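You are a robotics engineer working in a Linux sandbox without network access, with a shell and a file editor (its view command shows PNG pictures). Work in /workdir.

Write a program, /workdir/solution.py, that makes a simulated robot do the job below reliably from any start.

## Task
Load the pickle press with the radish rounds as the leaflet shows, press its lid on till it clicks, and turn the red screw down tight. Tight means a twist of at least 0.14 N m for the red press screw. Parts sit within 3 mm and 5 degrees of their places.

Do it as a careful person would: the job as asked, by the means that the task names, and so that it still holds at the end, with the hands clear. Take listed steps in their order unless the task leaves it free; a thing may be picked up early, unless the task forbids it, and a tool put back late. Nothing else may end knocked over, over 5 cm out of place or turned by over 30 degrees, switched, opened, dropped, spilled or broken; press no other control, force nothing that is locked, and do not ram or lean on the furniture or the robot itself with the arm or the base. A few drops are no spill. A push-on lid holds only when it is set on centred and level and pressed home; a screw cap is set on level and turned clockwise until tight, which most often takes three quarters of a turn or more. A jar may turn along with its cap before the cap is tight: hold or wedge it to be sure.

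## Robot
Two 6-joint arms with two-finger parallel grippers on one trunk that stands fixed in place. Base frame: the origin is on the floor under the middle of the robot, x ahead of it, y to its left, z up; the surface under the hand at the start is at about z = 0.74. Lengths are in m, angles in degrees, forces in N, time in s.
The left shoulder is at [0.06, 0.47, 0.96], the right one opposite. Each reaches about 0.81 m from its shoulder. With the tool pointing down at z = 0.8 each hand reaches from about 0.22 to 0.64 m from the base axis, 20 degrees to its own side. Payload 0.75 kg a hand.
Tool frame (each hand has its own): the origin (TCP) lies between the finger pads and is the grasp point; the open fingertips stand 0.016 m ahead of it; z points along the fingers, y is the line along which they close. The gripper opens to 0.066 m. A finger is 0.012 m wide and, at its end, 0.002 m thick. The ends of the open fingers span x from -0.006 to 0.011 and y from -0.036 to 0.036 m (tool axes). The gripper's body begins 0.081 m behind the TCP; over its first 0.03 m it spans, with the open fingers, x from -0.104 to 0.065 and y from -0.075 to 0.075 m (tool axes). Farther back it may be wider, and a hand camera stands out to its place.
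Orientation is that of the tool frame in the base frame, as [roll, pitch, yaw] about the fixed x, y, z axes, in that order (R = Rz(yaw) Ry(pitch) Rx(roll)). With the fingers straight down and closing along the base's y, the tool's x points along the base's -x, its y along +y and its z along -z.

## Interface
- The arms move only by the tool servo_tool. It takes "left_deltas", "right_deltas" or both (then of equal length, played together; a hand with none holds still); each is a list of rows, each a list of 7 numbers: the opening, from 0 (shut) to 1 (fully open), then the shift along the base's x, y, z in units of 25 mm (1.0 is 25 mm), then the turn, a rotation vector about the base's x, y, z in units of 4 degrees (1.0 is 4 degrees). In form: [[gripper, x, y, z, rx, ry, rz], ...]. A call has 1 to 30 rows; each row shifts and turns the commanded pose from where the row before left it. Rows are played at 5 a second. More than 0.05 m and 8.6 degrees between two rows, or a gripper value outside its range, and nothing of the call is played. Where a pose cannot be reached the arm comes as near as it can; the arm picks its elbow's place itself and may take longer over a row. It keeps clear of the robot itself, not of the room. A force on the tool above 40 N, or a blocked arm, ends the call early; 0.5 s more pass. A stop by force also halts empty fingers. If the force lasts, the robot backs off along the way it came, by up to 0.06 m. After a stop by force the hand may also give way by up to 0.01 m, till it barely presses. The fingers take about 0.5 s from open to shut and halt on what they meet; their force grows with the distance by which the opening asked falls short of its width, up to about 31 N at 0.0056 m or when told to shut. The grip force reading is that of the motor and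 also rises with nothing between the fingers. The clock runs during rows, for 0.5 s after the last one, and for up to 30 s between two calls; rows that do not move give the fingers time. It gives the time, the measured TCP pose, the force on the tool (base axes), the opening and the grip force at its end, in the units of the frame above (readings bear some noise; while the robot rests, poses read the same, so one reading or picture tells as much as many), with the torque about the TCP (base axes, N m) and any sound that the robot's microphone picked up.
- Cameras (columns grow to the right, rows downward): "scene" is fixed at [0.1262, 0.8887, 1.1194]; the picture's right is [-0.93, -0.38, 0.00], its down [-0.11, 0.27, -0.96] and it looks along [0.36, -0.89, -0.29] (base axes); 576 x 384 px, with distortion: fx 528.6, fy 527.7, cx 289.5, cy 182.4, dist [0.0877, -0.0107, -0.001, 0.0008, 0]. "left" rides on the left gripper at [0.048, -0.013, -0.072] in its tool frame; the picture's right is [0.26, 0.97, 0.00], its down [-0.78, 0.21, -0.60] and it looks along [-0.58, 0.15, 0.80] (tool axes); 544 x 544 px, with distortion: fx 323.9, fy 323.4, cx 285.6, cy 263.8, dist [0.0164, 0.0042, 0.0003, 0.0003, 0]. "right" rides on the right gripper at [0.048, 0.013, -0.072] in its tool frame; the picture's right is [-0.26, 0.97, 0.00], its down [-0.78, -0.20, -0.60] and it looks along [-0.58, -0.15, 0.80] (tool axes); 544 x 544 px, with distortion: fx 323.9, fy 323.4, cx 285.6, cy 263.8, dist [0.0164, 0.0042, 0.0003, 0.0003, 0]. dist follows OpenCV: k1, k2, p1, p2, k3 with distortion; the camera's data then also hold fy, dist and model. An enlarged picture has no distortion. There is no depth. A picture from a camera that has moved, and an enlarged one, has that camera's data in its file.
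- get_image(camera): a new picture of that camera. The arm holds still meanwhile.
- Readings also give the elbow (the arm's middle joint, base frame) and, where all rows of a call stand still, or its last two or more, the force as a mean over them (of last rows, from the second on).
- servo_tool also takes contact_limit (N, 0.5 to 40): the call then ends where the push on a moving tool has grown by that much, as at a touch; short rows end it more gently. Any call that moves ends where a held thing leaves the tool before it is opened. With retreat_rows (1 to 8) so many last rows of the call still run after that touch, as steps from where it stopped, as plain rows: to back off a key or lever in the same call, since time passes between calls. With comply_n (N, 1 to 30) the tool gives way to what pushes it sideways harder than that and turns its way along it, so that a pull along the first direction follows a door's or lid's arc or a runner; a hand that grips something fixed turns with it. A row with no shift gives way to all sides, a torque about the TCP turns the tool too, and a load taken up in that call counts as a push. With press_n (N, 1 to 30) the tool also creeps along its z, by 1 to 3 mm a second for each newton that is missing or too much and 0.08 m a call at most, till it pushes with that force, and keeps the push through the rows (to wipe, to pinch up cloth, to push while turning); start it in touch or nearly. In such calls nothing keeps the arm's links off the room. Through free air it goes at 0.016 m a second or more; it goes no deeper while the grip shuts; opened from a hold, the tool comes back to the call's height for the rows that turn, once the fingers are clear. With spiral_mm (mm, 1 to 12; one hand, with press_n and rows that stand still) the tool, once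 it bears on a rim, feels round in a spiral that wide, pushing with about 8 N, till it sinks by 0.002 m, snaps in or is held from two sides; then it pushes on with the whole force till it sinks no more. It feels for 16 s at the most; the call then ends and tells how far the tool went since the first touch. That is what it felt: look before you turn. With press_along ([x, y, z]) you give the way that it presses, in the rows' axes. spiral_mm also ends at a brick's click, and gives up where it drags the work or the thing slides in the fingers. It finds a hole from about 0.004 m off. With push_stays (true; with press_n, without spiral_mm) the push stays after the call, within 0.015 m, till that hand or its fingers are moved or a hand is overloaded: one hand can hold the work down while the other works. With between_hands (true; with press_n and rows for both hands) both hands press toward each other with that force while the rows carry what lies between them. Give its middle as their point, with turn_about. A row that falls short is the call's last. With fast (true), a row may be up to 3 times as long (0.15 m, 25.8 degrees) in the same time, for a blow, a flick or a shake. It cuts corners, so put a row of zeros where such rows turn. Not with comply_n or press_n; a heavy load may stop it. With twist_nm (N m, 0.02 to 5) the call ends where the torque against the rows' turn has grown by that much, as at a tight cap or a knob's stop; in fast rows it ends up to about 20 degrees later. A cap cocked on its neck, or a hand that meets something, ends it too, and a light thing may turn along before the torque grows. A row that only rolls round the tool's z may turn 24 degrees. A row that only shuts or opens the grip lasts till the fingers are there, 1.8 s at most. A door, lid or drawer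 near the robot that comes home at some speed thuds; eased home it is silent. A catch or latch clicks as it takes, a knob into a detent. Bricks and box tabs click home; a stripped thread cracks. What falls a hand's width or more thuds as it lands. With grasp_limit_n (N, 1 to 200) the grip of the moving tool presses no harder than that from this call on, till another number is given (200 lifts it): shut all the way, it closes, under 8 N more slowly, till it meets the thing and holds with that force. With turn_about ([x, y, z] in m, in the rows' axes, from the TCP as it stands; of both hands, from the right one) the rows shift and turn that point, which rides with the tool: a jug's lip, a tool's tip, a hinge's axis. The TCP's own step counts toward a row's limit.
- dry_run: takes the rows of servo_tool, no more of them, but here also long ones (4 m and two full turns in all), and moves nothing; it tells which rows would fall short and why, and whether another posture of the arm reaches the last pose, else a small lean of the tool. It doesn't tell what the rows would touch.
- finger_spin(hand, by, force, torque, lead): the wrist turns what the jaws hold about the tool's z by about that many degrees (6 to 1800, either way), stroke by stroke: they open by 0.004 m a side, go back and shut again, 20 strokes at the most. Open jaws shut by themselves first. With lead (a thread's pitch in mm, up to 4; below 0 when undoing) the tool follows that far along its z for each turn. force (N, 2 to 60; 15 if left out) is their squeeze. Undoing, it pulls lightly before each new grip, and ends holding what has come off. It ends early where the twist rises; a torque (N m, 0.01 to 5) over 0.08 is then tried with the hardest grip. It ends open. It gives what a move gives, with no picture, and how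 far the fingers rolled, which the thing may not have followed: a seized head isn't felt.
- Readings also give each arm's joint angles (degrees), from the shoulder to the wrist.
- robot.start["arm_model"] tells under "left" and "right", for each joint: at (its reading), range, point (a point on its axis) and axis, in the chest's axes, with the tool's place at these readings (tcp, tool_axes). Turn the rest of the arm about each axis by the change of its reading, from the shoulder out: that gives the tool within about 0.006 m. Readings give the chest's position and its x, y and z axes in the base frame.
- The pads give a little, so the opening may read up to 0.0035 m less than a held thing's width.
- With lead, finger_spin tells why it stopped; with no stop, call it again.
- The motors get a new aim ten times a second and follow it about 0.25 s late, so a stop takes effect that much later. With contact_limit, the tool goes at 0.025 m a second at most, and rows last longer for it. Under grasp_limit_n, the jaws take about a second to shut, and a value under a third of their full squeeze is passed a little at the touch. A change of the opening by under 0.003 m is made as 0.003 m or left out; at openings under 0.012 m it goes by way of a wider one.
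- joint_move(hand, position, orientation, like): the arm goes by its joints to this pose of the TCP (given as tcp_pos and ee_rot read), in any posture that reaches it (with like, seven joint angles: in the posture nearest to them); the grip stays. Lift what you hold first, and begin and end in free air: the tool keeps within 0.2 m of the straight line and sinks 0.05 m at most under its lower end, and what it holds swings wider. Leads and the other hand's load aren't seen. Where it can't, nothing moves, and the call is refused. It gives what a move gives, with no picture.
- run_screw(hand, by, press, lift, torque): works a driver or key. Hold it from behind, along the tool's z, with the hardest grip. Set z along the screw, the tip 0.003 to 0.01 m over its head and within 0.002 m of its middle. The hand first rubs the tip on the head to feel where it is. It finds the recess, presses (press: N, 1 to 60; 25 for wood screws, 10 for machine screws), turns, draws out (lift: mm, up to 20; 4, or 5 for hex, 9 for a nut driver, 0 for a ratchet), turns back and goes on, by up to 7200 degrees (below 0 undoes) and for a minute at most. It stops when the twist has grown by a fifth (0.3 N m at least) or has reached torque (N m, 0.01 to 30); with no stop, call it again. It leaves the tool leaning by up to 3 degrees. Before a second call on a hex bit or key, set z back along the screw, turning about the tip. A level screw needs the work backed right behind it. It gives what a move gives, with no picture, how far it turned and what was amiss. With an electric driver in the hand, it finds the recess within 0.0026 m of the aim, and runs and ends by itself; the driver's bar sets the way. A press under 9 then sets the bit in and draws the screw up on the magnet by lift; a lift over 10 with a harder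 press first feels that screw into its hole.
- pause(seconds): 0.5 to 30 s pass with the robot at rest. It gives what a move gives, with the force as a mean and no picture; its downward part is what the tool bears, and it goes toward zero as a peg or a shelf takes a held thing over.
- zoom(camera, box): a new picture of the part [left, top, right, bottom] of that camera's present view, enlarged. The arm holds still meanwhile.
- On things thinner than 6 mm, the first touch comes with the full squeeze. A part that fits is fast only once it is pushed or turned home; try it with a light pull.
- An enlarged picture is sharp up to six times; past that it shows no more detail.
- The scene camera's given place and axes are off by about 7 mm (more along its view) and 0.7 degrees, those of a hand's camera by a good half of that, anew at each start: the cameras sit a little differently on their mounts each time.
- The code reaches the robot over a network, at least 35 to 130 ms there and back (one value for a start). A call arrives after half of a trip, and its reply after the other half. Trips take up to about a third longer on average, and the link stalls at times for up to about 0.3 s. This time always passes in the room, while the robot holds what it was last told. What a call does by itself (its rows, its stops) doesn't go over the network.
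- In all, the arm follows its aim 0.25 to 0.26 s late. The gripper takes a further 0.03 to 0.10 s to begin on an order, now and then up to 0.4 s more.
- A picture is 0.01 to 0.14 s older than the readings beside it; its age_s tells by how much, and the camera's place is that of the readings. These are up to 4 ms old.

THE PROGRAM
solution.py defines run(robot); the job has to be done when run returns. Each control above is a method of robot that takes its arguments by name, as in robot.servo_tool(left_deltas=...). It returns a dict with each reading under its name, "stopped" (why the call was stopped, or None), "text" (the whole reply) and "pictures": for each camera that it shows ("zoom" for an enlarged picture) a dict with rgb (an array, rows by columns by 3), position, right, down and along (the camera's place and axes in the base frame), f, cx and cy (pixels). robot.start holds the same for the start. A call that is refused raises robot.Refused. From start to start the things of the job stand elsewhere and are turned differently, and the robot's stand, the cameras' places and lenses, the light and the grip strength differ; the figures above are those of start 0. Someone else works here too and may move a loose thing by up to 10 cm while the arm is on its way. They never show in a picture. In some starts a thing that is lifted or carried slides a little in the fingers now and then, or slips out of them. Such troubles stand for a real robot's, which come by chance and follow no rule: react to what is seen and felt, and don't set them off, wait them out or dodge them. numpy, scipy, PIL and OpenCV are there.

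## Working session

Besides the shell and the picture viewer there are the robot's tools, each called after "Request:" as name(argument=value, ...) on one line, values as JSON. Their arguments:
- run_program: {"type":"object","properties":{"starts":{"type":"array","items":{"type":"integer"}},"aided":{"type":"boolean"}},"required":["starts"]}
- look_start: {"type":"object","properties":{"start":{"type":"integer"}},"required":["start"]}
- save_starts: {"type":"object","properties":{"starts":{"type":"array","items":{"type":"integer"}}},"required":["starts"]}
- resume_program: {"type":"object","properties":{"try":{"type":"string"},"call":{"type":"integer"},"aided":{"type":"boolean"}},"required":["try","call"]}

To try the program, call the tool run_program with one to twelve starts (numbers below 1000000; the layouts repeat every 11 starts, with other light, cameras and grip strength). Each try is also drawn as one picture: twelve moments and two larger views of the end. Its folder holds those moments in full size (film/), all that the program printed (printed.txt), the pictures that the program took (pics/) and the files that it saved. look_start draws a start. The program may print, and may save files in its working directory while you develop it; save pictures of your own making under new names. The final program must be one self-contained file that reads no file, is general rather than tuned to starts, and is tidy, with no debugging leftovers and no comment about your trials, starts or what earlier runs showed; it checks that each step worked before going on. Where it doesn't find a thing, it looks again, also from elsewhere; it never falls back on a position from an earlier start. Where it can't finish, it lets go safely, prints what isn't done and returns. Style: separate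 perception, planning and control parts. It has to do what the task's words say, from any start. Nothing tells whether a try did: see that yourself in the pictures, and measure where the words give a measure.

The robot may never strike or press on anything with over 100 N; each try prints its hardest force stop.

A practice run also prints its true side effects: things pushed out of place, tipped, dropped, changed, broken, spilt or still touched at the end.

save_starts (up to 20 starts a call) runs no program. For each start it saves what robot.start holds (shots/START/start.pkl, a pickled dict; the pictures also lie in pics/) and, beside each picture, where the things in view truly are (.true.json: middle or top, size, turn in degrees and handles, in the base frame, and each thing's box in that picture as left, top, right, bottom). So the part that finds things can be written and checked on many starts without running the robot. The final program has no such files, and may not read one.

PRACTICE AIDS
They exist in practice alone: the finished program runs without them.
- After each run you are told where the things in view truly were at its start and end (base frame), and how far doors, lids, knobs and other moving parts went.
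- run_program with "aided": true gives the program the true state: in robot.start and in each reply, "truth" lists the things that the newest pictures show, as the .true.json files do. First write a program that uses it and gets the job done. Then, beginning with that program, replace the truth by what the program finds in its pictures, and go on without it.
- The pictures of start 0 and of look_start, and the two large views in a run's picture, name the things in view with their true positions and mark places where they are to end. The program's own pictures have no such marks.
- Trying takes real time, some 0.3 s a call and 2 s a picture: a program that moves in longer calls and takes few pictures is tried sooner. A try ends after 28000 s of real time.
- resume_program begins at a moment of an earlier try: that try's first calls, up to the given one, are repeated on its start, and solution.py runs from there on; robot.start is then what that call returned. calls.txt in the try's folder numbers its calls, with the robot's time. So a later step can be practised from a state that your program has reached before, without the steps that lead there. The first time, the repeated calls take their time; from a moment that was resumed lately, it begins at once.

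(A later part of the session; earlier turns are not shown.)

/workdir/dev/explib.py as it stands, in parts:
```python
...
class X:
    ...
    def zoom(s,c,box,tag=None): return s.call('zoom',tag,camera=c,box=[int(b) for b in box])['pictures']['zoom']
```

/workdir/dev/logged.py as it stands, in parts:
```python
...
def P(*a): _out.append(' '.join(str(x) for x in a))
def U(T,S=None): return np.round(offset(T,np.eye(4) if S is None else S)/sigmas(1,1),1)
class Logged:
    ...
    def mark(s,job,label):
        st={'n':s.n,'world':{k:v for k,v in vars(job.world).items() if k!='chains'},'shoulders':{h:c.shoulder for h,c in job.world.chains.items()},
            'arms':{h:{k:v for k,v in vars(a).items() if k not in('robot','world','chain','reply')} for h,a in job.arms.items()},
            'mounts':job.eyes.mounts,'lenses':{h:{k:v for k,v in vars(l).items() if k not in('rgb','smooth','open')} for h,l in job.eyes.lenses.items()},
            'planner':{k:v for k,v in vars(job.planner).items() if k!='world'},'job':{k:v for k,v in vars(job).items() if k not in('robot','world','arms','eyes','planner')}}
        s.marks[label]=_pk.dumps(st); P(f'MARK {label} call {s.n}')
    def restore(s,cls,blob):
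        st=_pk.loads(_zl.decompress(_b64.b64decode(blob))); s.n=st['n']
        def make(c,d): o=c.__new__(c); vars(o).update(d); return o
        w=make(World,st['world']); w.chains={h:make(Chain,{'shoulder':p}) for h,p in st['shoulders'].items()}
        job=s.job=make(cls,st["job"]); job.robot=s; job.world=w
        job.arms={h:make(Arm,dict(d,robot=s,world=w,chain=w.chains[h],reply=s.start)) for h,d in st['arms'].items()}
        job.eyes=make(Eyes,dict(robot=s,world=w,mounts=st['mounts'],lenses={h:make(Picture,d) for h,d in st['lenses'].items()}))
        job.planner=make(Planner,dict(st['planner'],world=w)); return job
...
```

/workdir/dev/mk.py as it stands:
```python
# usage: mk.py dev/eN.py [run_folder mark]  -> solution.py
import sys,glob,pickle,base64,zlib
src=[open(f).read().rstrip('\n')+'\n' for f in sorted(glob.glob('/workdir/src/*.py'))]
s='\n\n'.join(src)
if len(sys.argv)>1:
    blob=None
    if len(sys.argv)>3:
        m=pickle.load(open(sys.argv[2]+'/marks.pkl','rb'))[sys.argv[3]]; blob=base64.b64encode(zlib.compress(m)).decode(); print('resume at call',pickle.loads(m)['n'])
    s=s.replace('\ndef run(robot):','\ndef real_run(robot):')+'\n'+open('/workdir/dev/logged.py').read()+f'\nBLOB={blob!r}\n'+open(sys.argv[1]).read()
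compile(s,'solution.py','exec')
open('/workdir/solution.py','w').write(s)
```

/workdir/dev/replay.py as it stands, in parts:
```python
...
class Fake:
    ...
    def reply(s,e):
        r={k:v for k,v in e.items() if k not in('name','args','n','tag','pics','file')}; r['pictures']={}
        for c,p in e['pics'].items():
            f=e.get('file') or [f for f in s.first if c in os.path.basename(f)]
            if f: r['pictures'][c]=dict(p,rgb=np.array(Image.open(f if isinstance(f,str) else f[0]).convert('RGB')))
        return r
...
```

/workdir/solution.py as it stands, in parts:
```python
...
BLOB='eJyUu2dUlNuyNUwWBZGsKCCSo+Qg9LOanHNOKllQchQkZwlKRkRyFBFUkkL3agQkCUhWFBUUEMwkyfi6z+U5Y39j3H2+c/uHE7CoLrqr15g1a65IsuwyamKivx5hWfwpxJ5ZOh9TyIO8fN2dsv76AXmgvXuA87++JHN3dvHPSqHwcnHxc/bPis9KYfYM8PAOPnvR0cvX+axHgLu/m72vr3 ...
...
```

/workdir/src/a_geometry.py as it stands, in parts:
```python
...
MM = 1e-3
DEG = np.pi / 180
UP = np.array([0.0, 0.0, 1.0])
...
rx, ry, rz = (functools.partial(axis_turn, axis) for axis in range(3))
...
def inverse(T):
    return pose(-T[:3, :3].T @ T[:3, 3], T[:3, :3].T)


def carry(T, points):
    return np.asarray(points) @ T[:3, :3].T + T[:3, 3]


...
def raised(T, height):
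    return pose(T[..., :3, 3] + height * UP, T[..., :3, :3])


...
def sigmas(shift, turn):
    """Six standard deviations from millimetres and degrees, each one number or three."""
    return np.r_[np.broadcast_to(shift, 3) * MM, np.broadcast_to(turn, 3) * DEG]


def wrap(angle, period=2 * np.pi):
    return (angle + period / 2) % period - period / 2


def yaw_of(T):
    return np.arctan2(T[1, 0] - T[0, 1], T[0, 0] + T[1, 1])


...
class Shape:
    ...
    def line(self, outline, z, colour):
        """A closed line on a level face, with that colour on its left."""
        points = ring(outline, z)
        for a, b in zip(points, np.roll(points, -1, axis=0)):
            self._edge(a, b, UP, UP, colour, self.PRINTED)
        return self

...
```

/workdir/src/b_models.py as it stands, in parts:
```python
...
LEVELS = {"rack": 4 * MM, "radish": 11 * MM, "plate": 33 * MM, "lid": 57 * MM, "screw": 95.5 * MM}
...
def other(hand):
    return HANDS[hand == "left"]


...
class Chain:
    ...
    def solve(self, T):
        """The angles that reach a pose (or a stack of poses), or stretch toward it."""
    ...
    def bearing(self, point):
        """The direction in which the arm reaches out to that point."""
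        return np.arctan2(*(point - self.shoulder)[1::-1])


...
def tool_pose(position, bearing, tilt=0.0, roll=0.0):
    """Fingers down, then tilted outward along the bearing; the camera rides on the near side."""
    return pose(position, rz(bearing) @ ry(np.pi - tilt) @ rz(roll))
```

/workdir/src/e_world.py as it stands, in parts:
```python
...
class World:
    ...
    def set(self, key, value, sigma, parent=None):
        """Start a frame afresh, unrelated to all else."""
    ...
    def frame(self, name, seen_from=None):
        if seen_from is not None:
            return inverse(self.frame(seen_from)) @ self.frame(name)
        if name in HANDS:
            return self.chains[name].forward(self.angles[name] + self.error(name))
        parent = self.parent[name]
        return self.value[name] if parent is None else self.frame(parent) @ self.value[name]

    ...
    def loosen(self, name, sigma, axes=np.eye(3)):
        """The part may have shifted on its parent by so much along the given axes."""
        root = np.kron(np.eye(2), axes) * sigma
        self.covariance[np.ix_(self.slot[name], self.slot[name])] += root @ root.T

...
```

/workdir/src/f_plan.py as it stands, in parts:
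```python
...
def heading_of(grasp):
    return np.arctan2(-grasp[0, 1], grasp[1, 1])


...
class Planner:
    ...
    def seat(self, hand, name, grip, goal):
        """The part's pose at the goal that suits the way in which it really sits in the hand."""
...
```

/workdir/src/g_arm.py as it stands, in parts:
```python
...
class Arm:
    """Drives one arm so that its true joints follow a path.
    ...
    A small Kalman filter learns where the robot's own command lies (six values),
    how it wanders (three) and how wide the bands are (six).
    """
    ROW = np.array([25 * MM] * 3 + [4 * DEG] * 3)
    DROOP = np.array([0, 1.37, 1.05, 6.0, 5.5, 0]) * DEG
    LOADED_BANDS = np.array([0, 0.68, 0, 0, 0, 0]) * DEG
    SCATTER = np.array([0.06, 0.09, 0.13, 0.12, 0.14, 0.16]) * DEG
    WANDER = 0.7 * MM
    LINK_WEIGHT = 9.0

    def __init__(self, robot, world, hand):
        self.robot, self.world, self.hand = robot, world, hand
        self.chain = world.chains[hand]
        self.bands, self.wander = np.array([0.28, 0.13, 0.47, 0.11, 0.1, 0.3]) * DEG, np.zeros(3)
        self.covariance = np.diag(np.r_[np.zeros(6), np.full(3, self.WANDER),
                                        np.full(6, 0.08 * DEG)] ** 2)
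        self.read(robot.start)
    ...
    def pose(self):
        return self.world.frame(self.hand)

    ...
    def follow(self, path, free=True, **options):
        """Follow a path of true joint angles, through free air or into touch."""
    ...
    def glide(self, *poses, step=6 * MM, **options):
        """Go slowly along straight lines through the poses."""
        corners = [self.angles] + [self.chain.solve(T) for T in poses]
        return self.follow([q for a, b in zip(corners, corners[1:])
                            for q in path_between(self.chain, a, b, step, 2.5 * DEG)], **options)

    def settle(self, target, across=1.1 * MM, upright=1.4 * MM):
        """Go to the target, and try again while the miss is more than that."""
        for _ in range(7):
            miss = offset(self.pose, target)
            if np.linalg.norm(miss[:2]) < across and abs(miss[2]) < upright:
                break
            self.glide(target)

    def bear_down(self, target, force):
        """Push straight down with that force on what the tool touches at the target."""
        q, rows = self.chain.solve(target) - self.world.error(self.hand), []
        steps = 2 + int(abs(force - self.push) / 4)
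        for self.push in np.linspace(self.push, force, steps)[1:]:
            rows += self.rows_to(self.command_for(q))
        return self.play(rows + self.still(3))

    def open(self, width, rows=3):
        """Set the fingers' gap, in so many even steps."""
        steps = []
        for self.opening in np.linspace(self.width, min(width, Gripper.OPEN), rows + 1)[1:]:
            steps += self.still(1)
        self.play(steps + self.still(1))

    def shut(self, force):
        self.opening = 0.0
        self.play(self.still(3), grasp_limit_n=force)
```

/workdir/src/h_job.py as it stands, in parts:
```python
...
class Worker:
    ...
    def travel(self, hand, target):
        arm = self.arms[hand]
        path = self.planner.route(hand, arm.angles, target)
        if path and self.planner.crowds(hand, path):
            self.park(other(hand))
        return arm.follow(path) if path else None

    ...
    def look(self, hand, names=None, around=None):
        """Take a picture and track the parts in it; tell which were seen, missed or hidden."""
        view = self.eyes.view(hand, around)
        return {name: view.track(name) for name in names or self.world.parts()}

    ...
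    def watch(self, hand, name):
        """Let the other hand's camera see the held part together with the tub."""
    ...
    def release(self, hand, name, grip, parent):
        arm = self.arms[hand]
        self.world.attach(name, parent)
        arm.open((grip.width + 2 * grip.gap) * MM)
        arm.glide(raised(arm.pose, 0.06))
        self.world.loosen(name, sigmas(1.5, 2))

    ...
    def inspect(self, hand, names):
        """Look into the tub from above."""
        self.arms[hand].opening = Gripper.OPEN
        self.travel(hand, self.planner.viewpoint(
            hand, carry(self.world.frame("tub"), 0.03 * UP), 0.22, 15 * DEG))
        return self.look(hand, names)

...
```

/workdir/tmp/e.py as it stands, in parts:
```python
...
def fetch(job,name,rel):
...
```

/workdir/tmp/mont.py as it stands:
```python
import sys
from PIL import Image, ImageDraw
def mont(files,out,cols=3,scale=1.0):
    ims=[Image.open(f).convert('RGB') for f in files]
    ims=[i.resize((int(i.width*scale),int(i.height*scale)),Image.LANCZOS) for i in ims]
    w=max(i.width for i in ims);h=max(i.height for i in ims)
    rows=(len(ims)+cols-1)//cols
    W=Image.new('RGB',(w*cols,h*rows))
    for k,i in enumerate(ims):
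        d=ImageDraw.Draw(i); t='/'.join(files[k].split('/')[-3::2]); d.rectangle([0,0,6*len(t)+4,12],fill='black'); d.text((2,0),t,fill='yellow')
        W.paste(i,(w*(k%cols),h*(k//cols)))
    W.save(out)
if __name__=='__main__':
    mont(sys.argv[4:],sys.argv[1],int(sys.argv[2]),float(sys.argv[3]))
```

```bash
cd /workdir && cat runs/021_start0/out.txt | cut -c1-300;  python3 tmp/mont.py tmp/m.png 2 1.0 $(ls runs/021_start0/pics/*zoom*.png | head -2)
```

```text
    [229] left sees lid: True 121/121 s=1 [ 0.3  0.1  0.1 -0.  -0.1 -0.1]
press 4 None [ 0.1 -1.4  1.4 -0.1 -0.1 -0. ] [1.9, -2.6, 0.9] [2.1, -2.85, 0.43] [45.5, 47.3, 0.0, 60.4, 1.2, 71.8, -1.2]
press 10 None [ 0.1 -0.5  0.4  0.1 -0.2 -0.1] [-3.0, 3.2, 2.7] [-2.03, 1.83, 3.1] [45.6, 47.4, 0.0, 60.6, 1.0, 71.7, -1.2]
press 15 None [ 0.2 -0.7  0.2  0.  -0.3 -0.1] [4.6, -4.1, 6.1] [3.79, -3.8, 6.54] [45.6, 47.4, 0.0, 60.6, 1.0, 71.6, -1.2]
press 20 None [-0.2 -0.4  0.2  0.1 -0.1 -0.1] [-2.7, 3.1, 8.3] [-2.82, 2.59, 7.56] [45.6, 47.4, 0.0, 60.6, 1.0, 71.8, -1.2]
press 25 None [-0.2 -0.3  0.1  0.1 -0.1 -0.1] [-5.0, 4.7, 10.4] [-2.45, 2.48, 11.17] [45.6, 47.4, 0.0, 60.6, 1.0, 71.8, -1.2]
press 30 None [-0.1 -0.3 -0.   0.2 -0.2 -0.2] [-5.3, 5.2, 14.8] [-2.19, 1.9, 14.74] [45.6, 47.4, 0.0, 60.6, 0.9, 71.8, -1.2]
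  [238] servo_tool {'heard': 'snap'}
press 35 None [ 0.1 -0.6 -0.8  0.1 -0.3 -0.2] [-2.4, -0.6, 16.9] [0.7, -1.66, 16.67] [45.6, 47.5, 0.0, 60.6, 0.9, 71.6, -1.2]
press 20 None [-0.2 -0.6 -0.6  0.1 -0.1 -0.2] [-2.9, 2.4, 7.4] [-2.6, 2.12, 8.13] [45.6, 47.5, 0.0, 60.6, 0.9, 71.7, -1.2]
press 0 None [-0.9 -0.7 -0.6  0.1  0.1 -0.2] [2.3, -2.8, -2.6] [3.04, -2.97, -1.79] [45.6, 47.4, 0.0, 60.6, 1.2, 71.8, -1.3]
    [244] left sees lid: True 138/138 s=0 [ 0.2 -1.4  1.2  0.1  0.2 -0.3]
    [246] right sees tub: True 130/131 s=1 [ 0.1  0.   0.7 -0.1 -0.2  0.1]
    [246] right sees lid: True 111/112 s=1 [ 0.4  0.7 -0.4 -0.1  0.  -0. ]
lid [  0.1  -0.   59.6   0.5  -0.1 -89.9]
MARK pressed call 246
```

View /workdir/tmp/m.png

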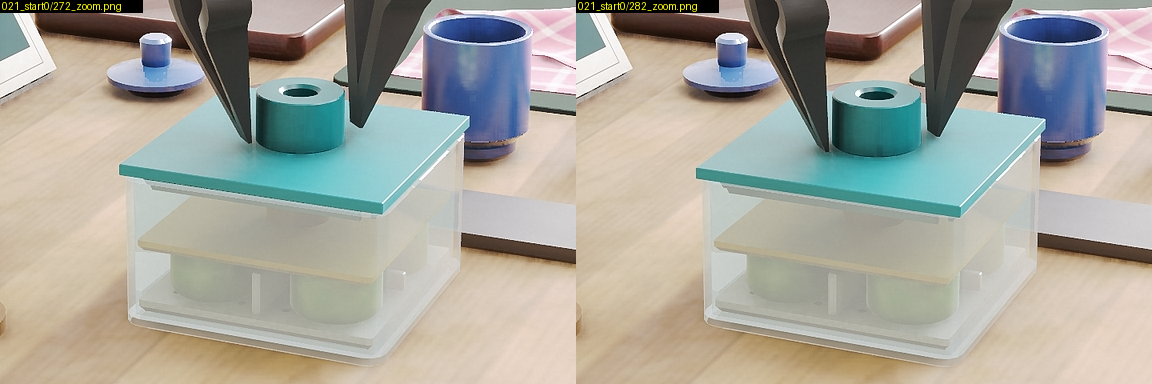

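```bash
cd /workdir
sed -i 's/LINK_WEIGHT = 9.0/LINK_WEIGHT = 5.0/' src/g_arm.py
sed -i 's/^LEVELS = .*/LEVELS = {"rack": 3.8 * MM, "radish": 10.5 * MM, "plate": 32 * MM, "lid": 59.3 * MM,\n          "screw": 94.5 * MM}/' src/b_models.py
cat > dev/e16.py <<'E'
def experiment(R):
    job=R.restore(Worker,BLOB); w=job.world; name='screw'
    lid=w.frame('lid','tub'); rel=pose(np.r_[lid[:2,3],LEVELS['screw']+.01])
    t=fetch(job,name,rel); hand=t.hand; arm=job.arms[hand]
    s=inverse(w.frame('tub'))@job.planner.seat(hand,name,t.grip,w.frame('tub')@rel)
    def tool(h): return raised(w.frame('tub')@s@w.frame(hand,name),(h-10)*MM)
    job.travel(hand,tool(65)); w.loosen(name,sigmas(1,2)); job.look(hand); job.watch(hand,name); job.look(other(hand),['lid'],around='lid')
    arm.glide(tool(44)); job.look(hand); job.look(other(hand),['lid','screw'],around='screw'); arm.settle(tool(43)); P('hover',U(arm.pose,tool(43)),U(w.frame(hand,name),t.grasp))
    R.mark(job,'screw hover')
    for h in (35,28,21,14,8,3):
        arm.glide(tool(h),step=3*MM,free=False); P(h,U(arm.pose,tool(h)),arm.reply[hand+'_force'])
        w.loosen(name,sigmas(.7,2)); job.look(hand,[name]); job.look(other(hand),['lid','screw'],around='screw'); P('   rel',U(w.frame(name,'tub'),raised(s,-.01)))
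        if h in(35,14,3): R.zoom(camera='scene',box=[225,130,370,260])
        R.mark(job,f'screw {h}')
    job.release(hand,name,t.grip,'tub'); R.zoom(camera='scene',box=[225,130,370,260]); job.look(other(hand),['lid','screw'],around='screw');P('   rel',U(w.frame(name,'tub'),raised(s,-.01)))
    R.mark(job,'screw in')
E
cat dev/e12.py dev/e16.py > tmp/e.py; python3 dev/mk.py tmp/e.py runs/021_start0 'pressed'
```

```text
resume at call 246
```

Request:
resume_program(try="021_start0", call=246)

```text
start 0: the program ran to its end; ended at 555 s after 61 calls; force stops 0; side effects: none; picture: runs/022_start0/film.png
truly, at the start (base frame, m): pickle press tub middle [0.442, 0.082, 0.773], turned -90.0 degrees; drain rack middle [0.31, 0.095, 0.753], turned -88.0 degrees; pressure plate middle [0.314, 0.222, 0.751], turned -88.0 degrees; radish round middle [0.35, -0.068, 0.755], turned -105.0 degrees; radish round middle [0.576, 0.023, 0.751], turned 79.0 degrees; radish round middle [0.408, -0.05, 0.759], turned -90.0 degrees; radish round middle [0.58, -0.048, 0.751], turned 79.0 degrees; pickle press lid middle [0.455, 0.261, 0.757], turned -86.0 degrees; red press screw middle [0.598, 0.239, 0.761], turned 84.0 degrees; steel tea infuser middle [0.283, -0.13, 0.762], turned -90.0 degrees; tea ball middle [0.353, -0.13, 0.751], turned -90.0 degrees; radish dish middle [0.395, -0.025, 0.744], turned -90.0 degrees; blue guest cup middle [0.423, -0.13, 0.773], turned -90.0 degrees; wooden saucer middle [0.523, -0.13, 0.746], turned -90.0 degrees; screw holder middle [0.565, 0.17, 0.755], turned -90.0 degrees; pink napkin middle [0.367, -0.33, 0.746], its own corners [[0.253, -0.239, 0.744], [0.266, -0.483, 0.753], [0.369, -0.256, 0.745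], [0.502, -0.224, 0.744]], 66% lying open
truly, at the end (base frame, m): pickle press tub middle [0.44, 0.078, 0.773], turned -90.0 degrees; drain rack middle [0.441, 0.077, 0.756], turned -90.0 degrees; pressure plate middle [0.441, 0.077, 0.783], turned -90.0 degrees; radish round middle [0.469, 0.104, 0.761], turned 152.0 degrees; radish round middle [0.413, 0.105, 0.761], turned -11.0 degrees; radish round middle [0.411, 0.051, 0.761], turned 73.0 degrees; pickle press lid middle [0.44, 0.078, 0.816], turned -179.0 degrees; red press screw middle [0.44, 0.078, 0.834], turned 0.0 degrees; radish dish middle [0.395, -0.025, 0.744], turned -90.0 degrees; screw holder middle [0.565, 0.17, 0.755], turned -90.0 degrees; steel tea infuser middle [0.283, -0.13, 0.762], turned -90.0 degrees; blue guest cup middle [0.423, -0.13, 0.773], turned -90.0 degrees; tea ball middle [0.353, -0.13, 0.751], turned -90.0 degrees; wooden saucer middle [0.523, -0.13, 0.746], turned -90.0 degrees; blue cup lid middle [0.62, -0.16, 0.755], turned -90.0 degrees; pickle leaflet middle [0.792, 0.047, 0.873], turned -94.0 degrees
```

```bash
cd /workdir && cat runs/022_start0/out.txt | cut -c1-200;  python3 - <<'E'
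import glob,json,sys
sys.path.insert(0,'tmp'); from mont import mont
from PIL import Image
fs=[f for f in sorted(glob.glob('runs/022_start0/pics/*zoom.png')) if Image.open(f).size[0]!=Image.open(f).size[1]]
mont(fs,'tmp/m.png',2,1.0)
E
```

```text
plan screw 5.9 left shank -90 90 True
    [249] left sees screw: True 71/71 s=3 [-0.5  0.7 -1.7 -0.2  0.1 -0.4]
    [251] left sees screw: True 66/74 s=2 [-0.3  0.9 -0.8 -0.1 -0.  -0.2]
    [255] left sees screw: True 37/41 s=9 [-1.1  4.  -2.1  1.  -2.5  0.3]
took True 0.0125 21.8 [ 0.3 -0.1 -0.9 -0.6  1.5  2. ]
    [261] left sees screw: True 68/74 s=3 [ 2.2 -0.2  1.8 -0.2  0.7 -0.9]
plan screw 3.4 left screw -90 45 False
    [263] left sees tub: True 38/39 s=7 [-0.9  0.6 -1.1 -0.1 -0.2  0.1]
    [263] left sees lid: True 22/24 s=5 [-0.4 -0.1  0.2 -0.2  0.1 -0.4]
    [263] left sees screw: True 83/86 s=1 [ 0.3  0.1  0.9  0.2 -0.2 -0.1]
    [265] left sees screw: True 91/98 s=5 [ 0.1  0.6  0.   0.3  0.5 -0.1]
    [269] left sees screw: True 86/91 s=0 [-0.3 -0.6 -0.4  0.2  0.5 -0.2]
took True 0.0465 24.1 [ 0.4  0.2  0.3 -0.1 -0.4 -0.7]
    [271] left sees lid: True 65/68 s=5 [ 0.4  0.4 -0.4 -0.3 -0.1 -0.2]
    [271] left sees screw: False 60/92 s=0 [-0.  -0.  -0.2  0.1  0.   0.1]
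    [273] right sees tub: True 132/134 s=1 [-0.1  0.   0.6 -0.1 -0.   0. ]
    [273] right sees screw: True 23/29 s=1 [ 0.2 -0.7 -0.4  0.9 -0.5  0.2]
    [274] right sees lid: True 124/127 s=3 [ 0.   0.3 -1.1 -0.1  0.   0.1]
    [276] left sees lid: True 56/80 s=2 [ 0.   0.2 -0.  -0.  -0.1 -0.2]
    [276] left sees screw: False 61/95 s=4 [ 0.3  0.5 -0.1  0.4  0.4  0.8]
    [277] right sees lid: True 46/46 s=2 [ 0.   0.2 -0.5 -0.1  0.   0.1]
    [277] right sees screw: True 79/89 s=4 [-0.7  0.2  0.1 -0.6  0.1 -0.2]
hover [-0.8  0.3 -0.9  0.2 -0.  -0.2] [ 0.6  0.6  0.8  0.1 -0.5 -0.8]
MARK screw hover call 282
35 [-2.1  0.6  1.7  0.  -0.1 -0.5] [0.0, 0.1, -0.5]
    [284] left sees screw: False 55/84 s=1 [ 0.2  0.3 -0.4  0.3  0.4  0.3]
    [285] right sees lid: True 39/39 s=1 [ 0.1  0.1 -0.2 -0.   0.   0. ]
    [285] right sees screw: True 72/83 s=0 [-0.2  0.1  0.   0.1  0.  -0. ]
   rel [-0.8 -0.7 36.5 -0.2  0.1 -0.4]
MARK screw 35 call 286
28 [-1.5  0.5 -1.6  0.1  0.1 -0.5] [-2.8, 2.8, -1.7]
    [288] left sees screw: False 46/73 s=1 [ 0.1  0.4 -0.6  0.4  0.1  0.4]
    [289] right sees lid: True 30/30 s=7 [-0.4  0.1  0.1 -0.   0.   0. ]
    [289] right sees screw: True 67/70 s=1 [-0.1  0.   1.2 -0.5  0.1 -0.1]
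   rel [-0.4  0.2 25.8  0.4 -0.3 -0.4]
MARK screw 28 call 289
21 [-0.8 -0.  -0.2  0.1 -0.1 -0.1] [3.6, -1.0, 0.6]
    [291] left sees screw: False 39/70 s=0 [-0.2  0.5 -0.1  0.   0.5  0.1]
    [292] right sees lid: True 26/27 s=4 [-0.2 -0.  -0.1 -0.   0.   0. ]
    [292] right sees screw: True 60/63 s=2 [-0.1 -0.2  1.6 -0.4  0.3  0. ]
   rel [ 0.8 -0.3 20.   0.4 -0.3  0.3]
MARK screw 21 call 292
14 [-0.7  0.1  0.  -0.  -0.1  0. ] [0.1, -1.2, -1.7]
    [294] left sees screw: False 39/64 s=1 [-0.7  0.8  0.2 -0.3  0.1 -0.2]
    [295] right sees lid: True 24/24 s=29 [-0.6 -0.1  0.5  0.  -0.1 -0.2]
    [295] right sees screw: True 62/62 s=1 [-0.2 -0.2  1.1 -0.  -0.1 -0. ]
   rel [ 0.6 -0.5 13.8 -0.  -0.2 -0.1]
MARK screw 14 call 296
8 [-0.3  0.4  4.1 -0.2 -0.5 -0.2] [-5.0, 2.5, 0.9]
    [298] left sees screw: False 37/64 s=2 [-0.8  1.  -0.2  0.9 -0.4 -0.1]
    [299] right sees lid: False 22/24 s=41 [-0.7 -0.1  0.4  0.1 -0.1 -0.2]
    [299] right sees screw: True 61/62 s=1 [-0.   0.2  0.8 -0.7  0.6  0.6]
   rel [ 1.2 -0.5 12.   0.8 -0.4 -0.1]
MARK screw 8 call 299
3 [ 1.7 -1.5  9.  -0.7 -0.5  0.1] [-1.3, 2.3, 4.8]
    [301] left sees screw: False 42/66 s=2 [-1.1  1.   0.1  1.1  0.1 -0.1]
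    [302] right sees lid: False 14/26 s=48 [-0.2  0.7 -0.5 -0.2 -0.  -0.3]
    [302] right sees screw: True 63/64 s=1 [ 0.3  0.   0.5 -0.9  0.8  0.8]
   rel [ 2.6 -2.3 11.8  0.7 -0.5  0.2]
MARK screw 3 call 303
    [307] right sees lid: False 13/34 s=35 [-0.   1.  -0.4 -0.2 -0.  -0.2]
    [307] right sees screw: True 81/84 s=1 [ 0.3  0.2 -1.6  0.7 -0.2  0.2]
   rel [ 1.9 -2.7 12.5  0.2  0.  -0. ]
MARK screw in call 307
```

View /workdir/tmp/m.png

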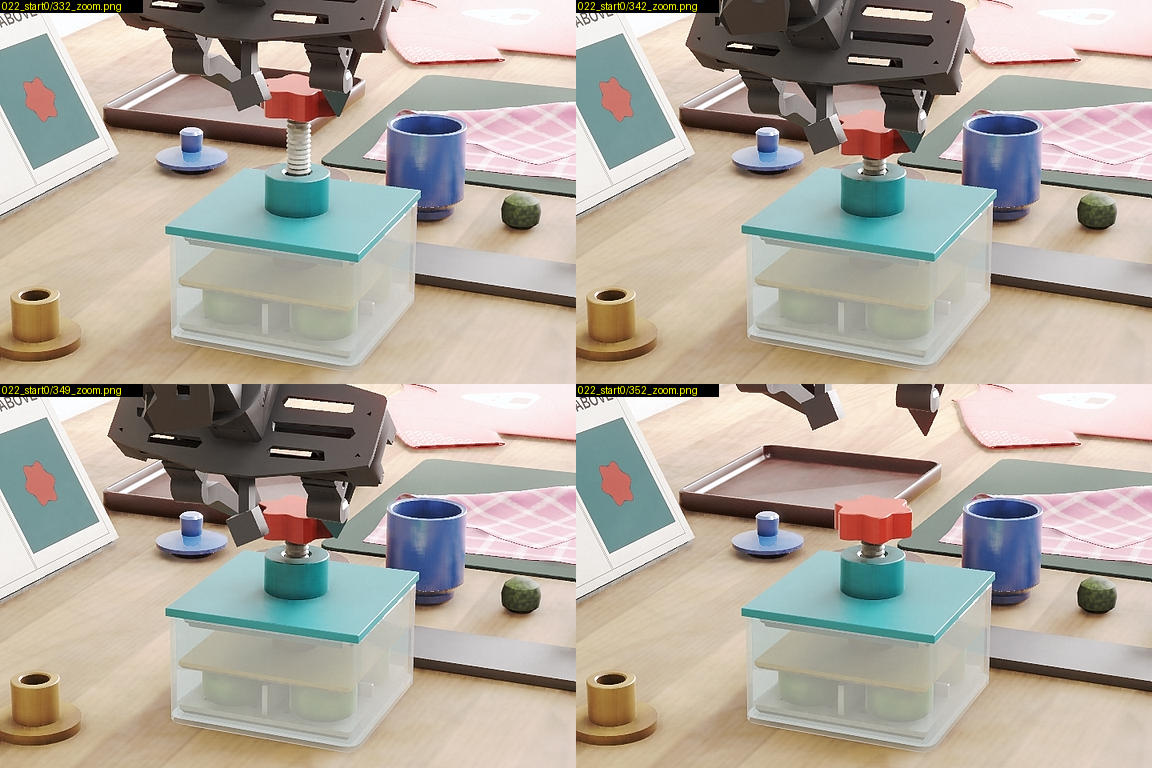

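```bash
cd /workdir
cat > dev/e17.py <<'E'
def experiment(R):
    job=R.restore(Worker,BLOB); w=job.world; name='screw'; hand='left'; arm=job.arms[hand]
    w.loosen('tub',sigmas((3,3,0),(0,0,2))); w.set('screw',pose(np.r_[w.frame('lid','tub')[:2,3],.1066],rz(yaw_of(w.frame('screw','tub')))),sigmas((.4,.4,1),(.5,.5,3)),'tub')
    job.inspect(hand,['tub','lid','screw']); job.look('right',['tub','lid','screw'],around='tub')
    def grasp(roll):
        S=w.frame('screw'); c=carry(S,10*MM*UP); b=arm.chain.bearing(c)
        T=tool_pose(c,b,0,roll); d=wrap(heading_of(inverse(S)@T)-30*DEG,60*DEG)
        return tool_pose(c,b,0,roll+d)
    arm.opening=.066
    job.travel(hand,raised(grasp(-120*DEG),.03)); job.look(hand); arm.glide(raised(grasp(-120*DEG),.005)); job.look(hand)
    T=grasp(-120*DEG); arm.settle(T); arm.shut(200); P('shut',arm.width,arm.reply[hand+'_grip_force'],U(arm.pose,T))
    arm.bear_down(T,12)
    R.mark(job,'gripped')
    for k in range(12):
        s=arm.follow([arm.chain.solve(T@pose(rotation=rz((20*k+5*i)*DEG))) for i in range(1,5)],free=False,twist_nm=.25); r=arm.reply
        P(20*k+20,s,U(arm.pose,T@pose(rotation=rz(20*(k+1)*DEG))),r[hand+'_force'],r[hand+'_wrist_torque'],arm.width)
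        if s: break
    arm.bear_down(arm.pose,0); arm.open(.066); arm.glide(raised(arm.pose,.03)); R.zoom(camera='scene',box=[225,130,370,260])
    w.loosen('screw',sigmas((0,0,4),(0,0,10))); job.look(hand); P('screw',U(w.frame('screw','tub')),'tub',U(w.frame('tub')))
    R.mark(job,'stroke 1')
E
cat dev/e12.py dev/e17.py > tmp/e.py; python3 dev/mk.py tmp/e.py runs/022_start0 'screw in'
```

```text
resume at call 307
```

Request:
resume_program(try="022_start0", call=307)

```text
start 0: the program ran to its end; ended at 619 s after 32 calls; force stops 0; side effects: none; picture: runs/023_start0/film.png
truly, at the start (base frame, m): pickle press tub middle [0.442, 0.082, 0.773], turned -90.0 degrees; drain rack middle [0.31, 0.095, 0.753], turned -88.0 degrees; pressure plate middle [0.314, 0.222, 0.751], turned -88.0 degrees; radish round middle [0.35, -0.068, 0.755], turned -105.0 degrees; radish round middle [0.576, 0.023, 0.751], turned 79.0 degrees; radish round middle [0.408, -0.05, 0.759], turned -90.0 degrees; radish round middle [0.58, -0.048, 0.751], turned 79.0 degrees; pickle press lid middle [0.455, 0.261, 0.757], turned -86.0 degrees; red press screw middle [0.598, 0.239, 0.761], turned 84.0 degrees; steel tea infuser middle [0.283, -0.13, 0.762], turned -90.0 degrees; tea ball middle [0.353, -0.13, 0.751], turned -90.0 degrees; radish dish middle [0.395, -0.025, 0.744], turned -90.0 degrees; blue guest cup middle [0.423, -0.13, 0.773], turned -90.0 degrees; wooden saucer middle [0.523, -0.13, 0.746], turned -90.0 degrees; screw holder middle [0.565, 0.17, 0.755], turned -90.0 degrees; pink napkin middle [0.367, -0.33, 0.746], its own corners [[0.253, -0.239, 0.744], [0.266, -0.483, 0.753], [0.369, -0.256, 0.745], [0.502, -0.224, 0.744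]], 66% lying open
truly, at the end (base frame, m): pickle press tub middle [0.441, 0.077, 0.773], turned -90.0 degrees; drain rack middle [0.442, 0.077, 0.756], turned -90.0 degrees; pressure plate middle [0.442, 0.077, 0.783], turned -90.0 degrees; radish round middle [0.47, 0.104, 0.761], turned 152.0 degrees; radish round middle [0.414, 0.104, 0.761], turned -11.0 degrees; radish round middle [0.412, 0.05, 0.761], turned 73.0 degrees; pickle press lid middle [0.441, 0.077, 0.816], turned -180.0 degrees; red press screw middle [0.441, 0.077, 0.833], turned 120.0 degrees; radish dish middle [0.395, -0.025, 0.744], turned -90.0 degrees; screw holder middle [0.565, 0.17, 0.755], turned -90.0 degrees; blue guest cup middle [0.423, -0.13, 0.773], turned -90.0 degrees; wooden saucer middle [0.523, -0.13, 0.746], turned -90.0 degrees; tea ball middle [0.353, -0.13, 0.751], turned -90.0 degrees; steel tea infuser middle [0.283, -0.13, 0.762], turned -90.0 degrees; pink napkin middle [0.367, -0.33, 0.746], its own corners [[0.253, -0.239, 0.744], [0.266, -0.483, 0.753], [0.369, -0.256, 0.745], [0.502, -0.224, 0.744]], 66% lying open; blue cup lid middle [0.62, -0.16, 0.755], turned -90.0 degrees
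```

```bash
cd /workdir && cat runs/023_start0/out.txt | cut -c1-250
```

```text
    [310] left sees lid: True 121/123 s=3 [-2.   2.7  2.   0.1  0.1 -0.3]
    [310] left sees screw: True 74/74 s=2 [-0.1  0.3 -1.3  0.1 -0.3  0.5]
    [314] left sees lid: True 118/119 s=3 [ 0.3  0.2  0.3  0.2  0.  -0. ]
    [314] left sees screw: True 84/84 s=2 [ 0.3  0.3 -0.5  0.1 -0.2 -0.3]
    [316] left sees lid: True 105/105 s=3 [ 0.2 -0.1  0.   0.2  0.  -0. ]
    [316] left sees screw: True 87/87 s=2 [ 0.2 -0.1  0.   0.2 -0.3 -0.2]
shut 0.0465 30.9 [ 0.1 -0.3  0.2  0.  -0.1 -0.2]
MARK gripped call 322
20 None [ 0.  -0.3 -0.1  0.  -0.1  0.2] [-0.2, 0.0, 9.6] [-0.02, -0.25, 0.13] 0.0465
40 None [-0.3 -0.2 -0.3  0.2 -0.1  0.1] [-7.5, 7.7, 11.0] [-0.12, -0.09, 0.16] 0.0465
60 None [-0.5  0.  -0.3  0.2  0.   0.1] [-4.5, 6.5, 10.1] [-0.29, -0.16, 0.15] 0.0465
80 None [-0.6  0.3 -0.4  0.2  0.   0.1] [-6.8, 7.8, 11.2] [-0.06, 0.02, 0.1] 0.0465
100 None [-0.4  0.7 -0.7  0.3  0.1 -0.4] [-1.6, 2.5, 11.4] [0.06, 0.05, -0.01] 0.0465
120 None [-0.1  1.  -0.8  0.3  0.  -0.2] [-2.5, 1.2, 12.2] [0.5, -0.2, 0.14] 0.0465
140 None [ 0.1  1.2 -0.8  0.4 -0.   0. ] [4.6, -5.1, 12.3] [0.44, -0.37, 0.14] 0.0465
160 None [ 0.3  1.4 -0.9  0.4 -0.1  0.1] [-4.3, 2.8, 10.4] [0.07, -0.39, 0.18] 0.0465
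180 None [ 0.9  1.4 -0.8  0.3 -0.2  0. ] [-2.9, 1.7, 10.0] [0.0, -0.34, 0.15] 0.0465
200 None [ 1.3  1.1 -1.   0.3 -0.3  0.1] [5.7, -5.5, 13.0] [0.17, -0.25, 0.13] 0.0465
220 None [ 1.4  1.  -1.4  0.2 -0.2  0.2] [-3.0, 3.7, 9.8] [-0.23, -0.37, 0.14] 0.0465
240 None [ 1.5  0.8 -1.4  0.1 -0.1  0.1] [-3.1, 3.5, 8.4] [-0.09, -0.16, 0.03] 0.0465
    [339] left sees lid: True 126/126 s=6 [ 1.6 -0.4 -0.1  0.   0.   0. ]
    [339] left sees screw: True 85/85 s=3 [ 0.3 -0.9  0.7 -0.1  0.2 -0.4]
screw [  0.1  -0.1 106.1  -0.1  -0.1  -0.1] tub [443.6  82.5 740.1   0.    0.    1.1]
MARK stroke 1 call 339
```

```bash
cd /workdir && cat > dev/e18.py <<'E'
def experiment(R):
    job=R.restore(Worker,BLOB); w=job.world; name='screw'; hand='left'; arm=job.arms[hand]
    def grasp(roll):
        S=w.frame('screw'); c=carry(S,10*MM*UP); b=arm.chain.bearing(c)
        T=tool_pose(c,b,0,roll); d=wrap(heading_of(inverse(S)@T)-30*DEG,60*DEG)
        return tool_pose(c,b,0,roll+d)
    for stroke in range(2,9):
        arm.glide(raised(grasp(-120*DEG),.02)); job.look(hand)
        T=grasp(-120*DEG); arm.settle(T); arm.shut(200); P('shut',arm.width,arm.reply[hand+'_grip_force'],U(arm.pose,T))
        arm.bear_down(T,15); R.mark(job,f'gripped {stroke}'); line=[]
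        for k in range(12):
            s=arm.follow([arm.chain.solve(T@pose(rotation=rz((20*k+5*i)*DEG))) for i in range(1,5)],free=False,twist_nm=.25); r=arm.reply
            u=U(arm.pose,T@pose(rotation=rz(20*(k+1)*DEG))); line.append(f"{u[5]}/{r[hand+'_wrist_torque'][2]}")
            if s: break
        P(*line,s,u)
        if s: P(r['text'][:900])
        arm.bear_down(arm.pose,0); arm.open(.066); arm.glide(raised(arm.pose,.02))
        w.loosen('screw',sigmas((0,0,4),(0,0,10))); w.loosen('tub',sigmas((1,1,0),(0,0,3))); job.look(hand); P('screw',U(w.frame('screw','tub')),'tub',U(w.frame('tub')))
        R.mark(job,f'stroke {stroke}')
        if s: break
    R.zoom(camera='scene',box=[225,130,370,260])
E
cat dev/e12.py dev/e18.py > tmp/e.py; python3 dev/mk.py tmp/e.py runs/023_start0 'stroke 1'
```

```text
resume at call 339
```

Request:
resume_program(try="023_start0", call=339)

```text
start 0: the program ran to its end; ended at 1134 s after 212 calls; force stops 0; side effects: none; picture: runs/024_start0/film.png
truly, at the start (base frame, m): pickle press tub middle [0.442, 0.082, 0.773], turned -90.0 degrees; drain rack middle [0.31, 0.095, 0.753], turned -88.0 degrees; pressure plate middle [0.314, 0.222, 0.751], turned -88.0 degrees; radish round middle [0.35, -0.068, 0.755], turned -105.0 degrees; radish round middle [0.576, 0.023, 0.751], turned 79.0 degrees; radish round middle [0.408, -0.05, 0.759], turned -90.0 degrees; radish round middle [0.58, -0.048, 0.751], turned 79.0 degrees; pickle press lid middle [0.455, 0.261, 0.757], turned -86.0 degrees; red press screw middle [0.598, 0.239, 0.761], turned 84.0 degrees; steel tea infuser middle [0.283, -0.13, 0.762], turned -90.0 degrees; tea ball middle [0.353, -0.13, 0.751], turned -90.0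 degrees; radish dish middle [0.395, -0.025, 0.744], turned -90.0 degrees; blue guest cup middle [0.423, -0.13, 0.773], turned -90.0 degrees; wooden saucer middle [0.523, -0.13, 0.746], turned -90.0 degrees; screw holder middle [0.565, 0.17, 0.755], turned -90.0 degrees; pink napkin middle [0.367, -0.33, 0.746], its own corners [[0.253, -0.239, 0.744], [0.266, -0.483, 0.753], [0.369, -0.256, 0.745], [0.502, -0.224, 0.744]], 66% lying open
truly, at the end (base frame, m): pickle press tub middle [0.46, 0.067, 0.773], turned -104.0 degrees; drain rack middle [0.458, 0.066, 0.756], turned -104.0 degrees; pressure plate middle [0.458, 0.067, 0.783], turned -104.0 degrees; radish round middle [0.492, 0.086, 0.761], turned 139.0 degrees; radish round middle [0.438, 0.1, 0.761], turned -25.0 degrees; radish round middle [0.424, 0.048, 0.761], turned 59.0 degrees; pickle press lid middle [0.46, 0.067, 0.816], turned 166.0 degrees; red press screw middle [0.46, 0.067, 0.824], turned -115.0 degrees; radish dish middle [0.395, -0.028, 0.744], turned -91.0 degrees; screw holder middle [0.565, 0.17, 0.755], turned -90.0 degrees; blue guest cup middle [0.423, -0.13, 0.773], turned -90.0 degrees; wooden saucer middle [0.523, -0.13, 0.746], turned -90.0 degrees; tea ball middle [0.353, -0.13, 0.751], turned -90.0 degrees; steel tea infuser middle [0.283, -0.13, 0.762], turned -90.0 degrees; blue cup lid middle [0.62, -0.16, 0.755], turned -90.0 degrees; pink napkin middle [0.367, -0.33, 0.746], its own corners [[0.253, -0.239, 0.744], [0.266, -0.483, 0.753], [0.369, -0.256, 0.745], [0.502, -0.224, 0.744]], 66% lying open
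```

```bash
cd /workdir && grep -v "sees.*True" runs/024_start0/out.txt | cut -c1-250
```

```text
shut 0.0465 31.4 [ 0.6 -0.4 -0.1  0.1 -0.2  0. ]
MARK gripped 2 call 348
0.0/0.14 -0.1/0.01 0.0/0.15 0.0/0.15 0.2/0.17 0.1/0.12 0.1/0.14 0.1/0.14 -0.1/0.08 -0.1/0.12 0.1/0.15 0.0/-0.02 None [ 1.3  0.7 -1.7  0.2 -0.1  0. ]
screw [  0.1  -0.1 105.   -0.   -0.2   0.3] tub [443.7  81.6 740.1   0.    0.    0.7]
MARK stroke 2 call 364
shut 0.0465 31.5 [ 0.4 -0.3  1.9  0.1 -0.1 -0.1]
MARK gripped 3 call 379
0.2/0.18 0.2/0.17 0.0/0.15 0.2/0.14 0.3/0.14 -0.1/0.14 0.2/0.14 -0.2/0.09 -0.1/0.04 0.1/0.14 0.0/0.13 0.3/0.09 None [ 2.2  0.5  0.2  0.2 -0.   0.3]
screw [  0.1  -0.1 103.8  -0.   -0.2   1.1] tub [445.1  81.1 740.1   0.    0.    0.4]
MARK stroke 3 call 395
shut 0.0459 30.8 [ 3.6 -4.2  3.3 -0.1 -0.1 -0.1]
MARK gripped 4 call 410
-0.0/0.19 0.2/0.17 0.1/0.18 0.1/0.13 0.2/0.17 0.1/-0.01 0.3/0.14 0.4/0.13 0.3/0.04 0.6/0.02 0.6/0.17 0.8/0.16 None [12.3 -1.1  1.6 -0.1 -0.5  0.8]
    [426] left sees lid: False 0/125 s=3 [-0.2  1.8  0.9 -0.1  0.   0. ]
    [426] left sees screw: False 8/70 s=12 [  1.   -2.8  -2.6   0.6   8.4 -11.4]
screw [  0.1  -0.1 103.8  -0.   -0.2   1.1] tub [445.2  81.3 740.1   0.    0.    0.5]
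MARK stroke 4 call 426
    [432] left sees lid: False 0/121 s=1 [ 0.5 -0.9 -0.6  0.  -0.1  0.2]
    [432] left sees screw: False 8/76 s=7 [ -2.7  -0.2  -0.1   0.2  10.4 -14.2]
shut 0.0465 30.7 [ 5.9 -5.7  3.4 -0.2 -0.3 -0.2]
MARK gripped 5 call 441
0.4/0.16 0.1/0.15 -0.0/-0.06 0.1/0.15 -0.0/0.17 0.1/0.13 -0.0/0.15 0.1/0.13 -0.3/0.06 -0.2/0.16 -0.2/0.12 -0.1/0.11 None [ 4.  -7.3  1.8  0.2  0.4 -0.1]
    [457] left sees lid: False 7/119 s=8 [ 1.8 -2.3 -1.3  0.2  5.  -6.7]
    [457] left sees screw: False 11/71 s=2 [-1.2 -2.9  0.8  0.1  1.7 -2.3]
screw [  0.1  -0.1 103.8  -0.   -0.2   1.1] tub [445.2  81.3 740.1   0.    0.    0.5]
MARK stroke 5 call 457
    [463] left sees lid: False 0/122 s=0 [ 0.1  0.6  0.5 -0.  -0.   0. ]
    [463] left sees screw: False 15/82 s=3 [-0.8  0.8  3.4 -0.1  1.3 -1.9]
shut 0.0465 31.1 [ 4.3 -4.6  2.9 -0.  -0.2 -0.2]
MARK gripped 6 call 472
0.2/0.11 0.2/0.11 0.2/0.14 -0.0/0.1 0.2/0.16 -0.0/0.17 -0.0/0.08 -0.2/0.13 -0.6/0.14 -0.6/0.12 -0.8/0.14 -0.8/0.09 None [-1.9 -9.6  1.   0.3  0.6 -0.8]
    [488] left sees lid: False 48/113 s=20 [ 7.  -4.1 -3.3  0.1 -0.3  0.7]
    [488] left sees screw: False 13/70 s=1 [-1.6 -2.1  2.7  0.   1.7 -2.4]
screw [  0.1  -0.1 103.8  -0.   -0.2   1.1] tub [445.2  81.3 740.1   0.    0.    0.5]
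MARK stroke 6 call 488
    [494] left sees lid: False 57/123 s=18 [-8.2 -0.8 -1.   0.2 -0.6  0.5]
    [494] left sees screw: False 16/80 s=2 [ 1.1 -0.1  3.9 -0.1  1.3 -1.8]
shut 0.0465 31.0 [ 6.1 -4.9  2.7 -0.1  0.1 -0.2]
MARK gripped 7 call 503
-0.0/0.11 0.1/0.05 0.1/0.13 -0.1/0.15 -0.2/0.11 -0.5/0.11 -0.4/0.15 -0.6/0.12 -1.0/0.13 -1.0/0.14 -0.8/0.1 -0.6/0.13 None [ 2.1 -8.8  0.9  0.4  0.2 -0.6]
    [519] left sees lid: False 60/130 s=23 [ 7.1  5.4  4.6 -0.3 -5.1  7.1]
    [519] left sees screw: False 5/67 s=5 [  3.4  -4.8   8.3   0.4  11.1 -15.1]
screw [  0.1  -0.1 103.8  -0.   -0.2   1.1] tub [445.2  81.3 740.1   0.    0.    0.5]
MARK stroke 7 call 519
    [525] left sees lid: False 37/112 s=21 [ 3.  -7.4 -5.5  0.1 -5.1  7. ]
    [525] left sees screw: False 14/83 s=8 [-6.2 -1.7  3.6  0.   1.  -1.6]
shut 0.0465 31.2 [ 7.  -3.7  0.1  0.1  0.3 -0.2]
MARK gripped 8 call 534
0.1/0.15 -0.0/0.07 -0.0/0.08 -0.0/0.08 -0.3/0.16 -0.3/0.12 -0.6/0.05 -0.8/0.09 -1.0/0.14 -0.9/0.13 -1.0/0.1 -0.4/0.12 None [ 4.3 -6.1 -1.7  0.4  0.2 -0.4]
    [550] left sees lid: False 59/129 s=11 [ 5.3  2.9  2.4 -0.3 -8.  11. ]
    [550] left sees screw: False 6/46 s=4 [ -2.  -10.5  12.2   0.2   5.5  -7.6]
screw [  0.1  -0.1 103.8  -0.   -0.2   1.1] tub [445.2  81.3 740.1   0.    0.    0.5]
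MARK stroke 8 call 550
```

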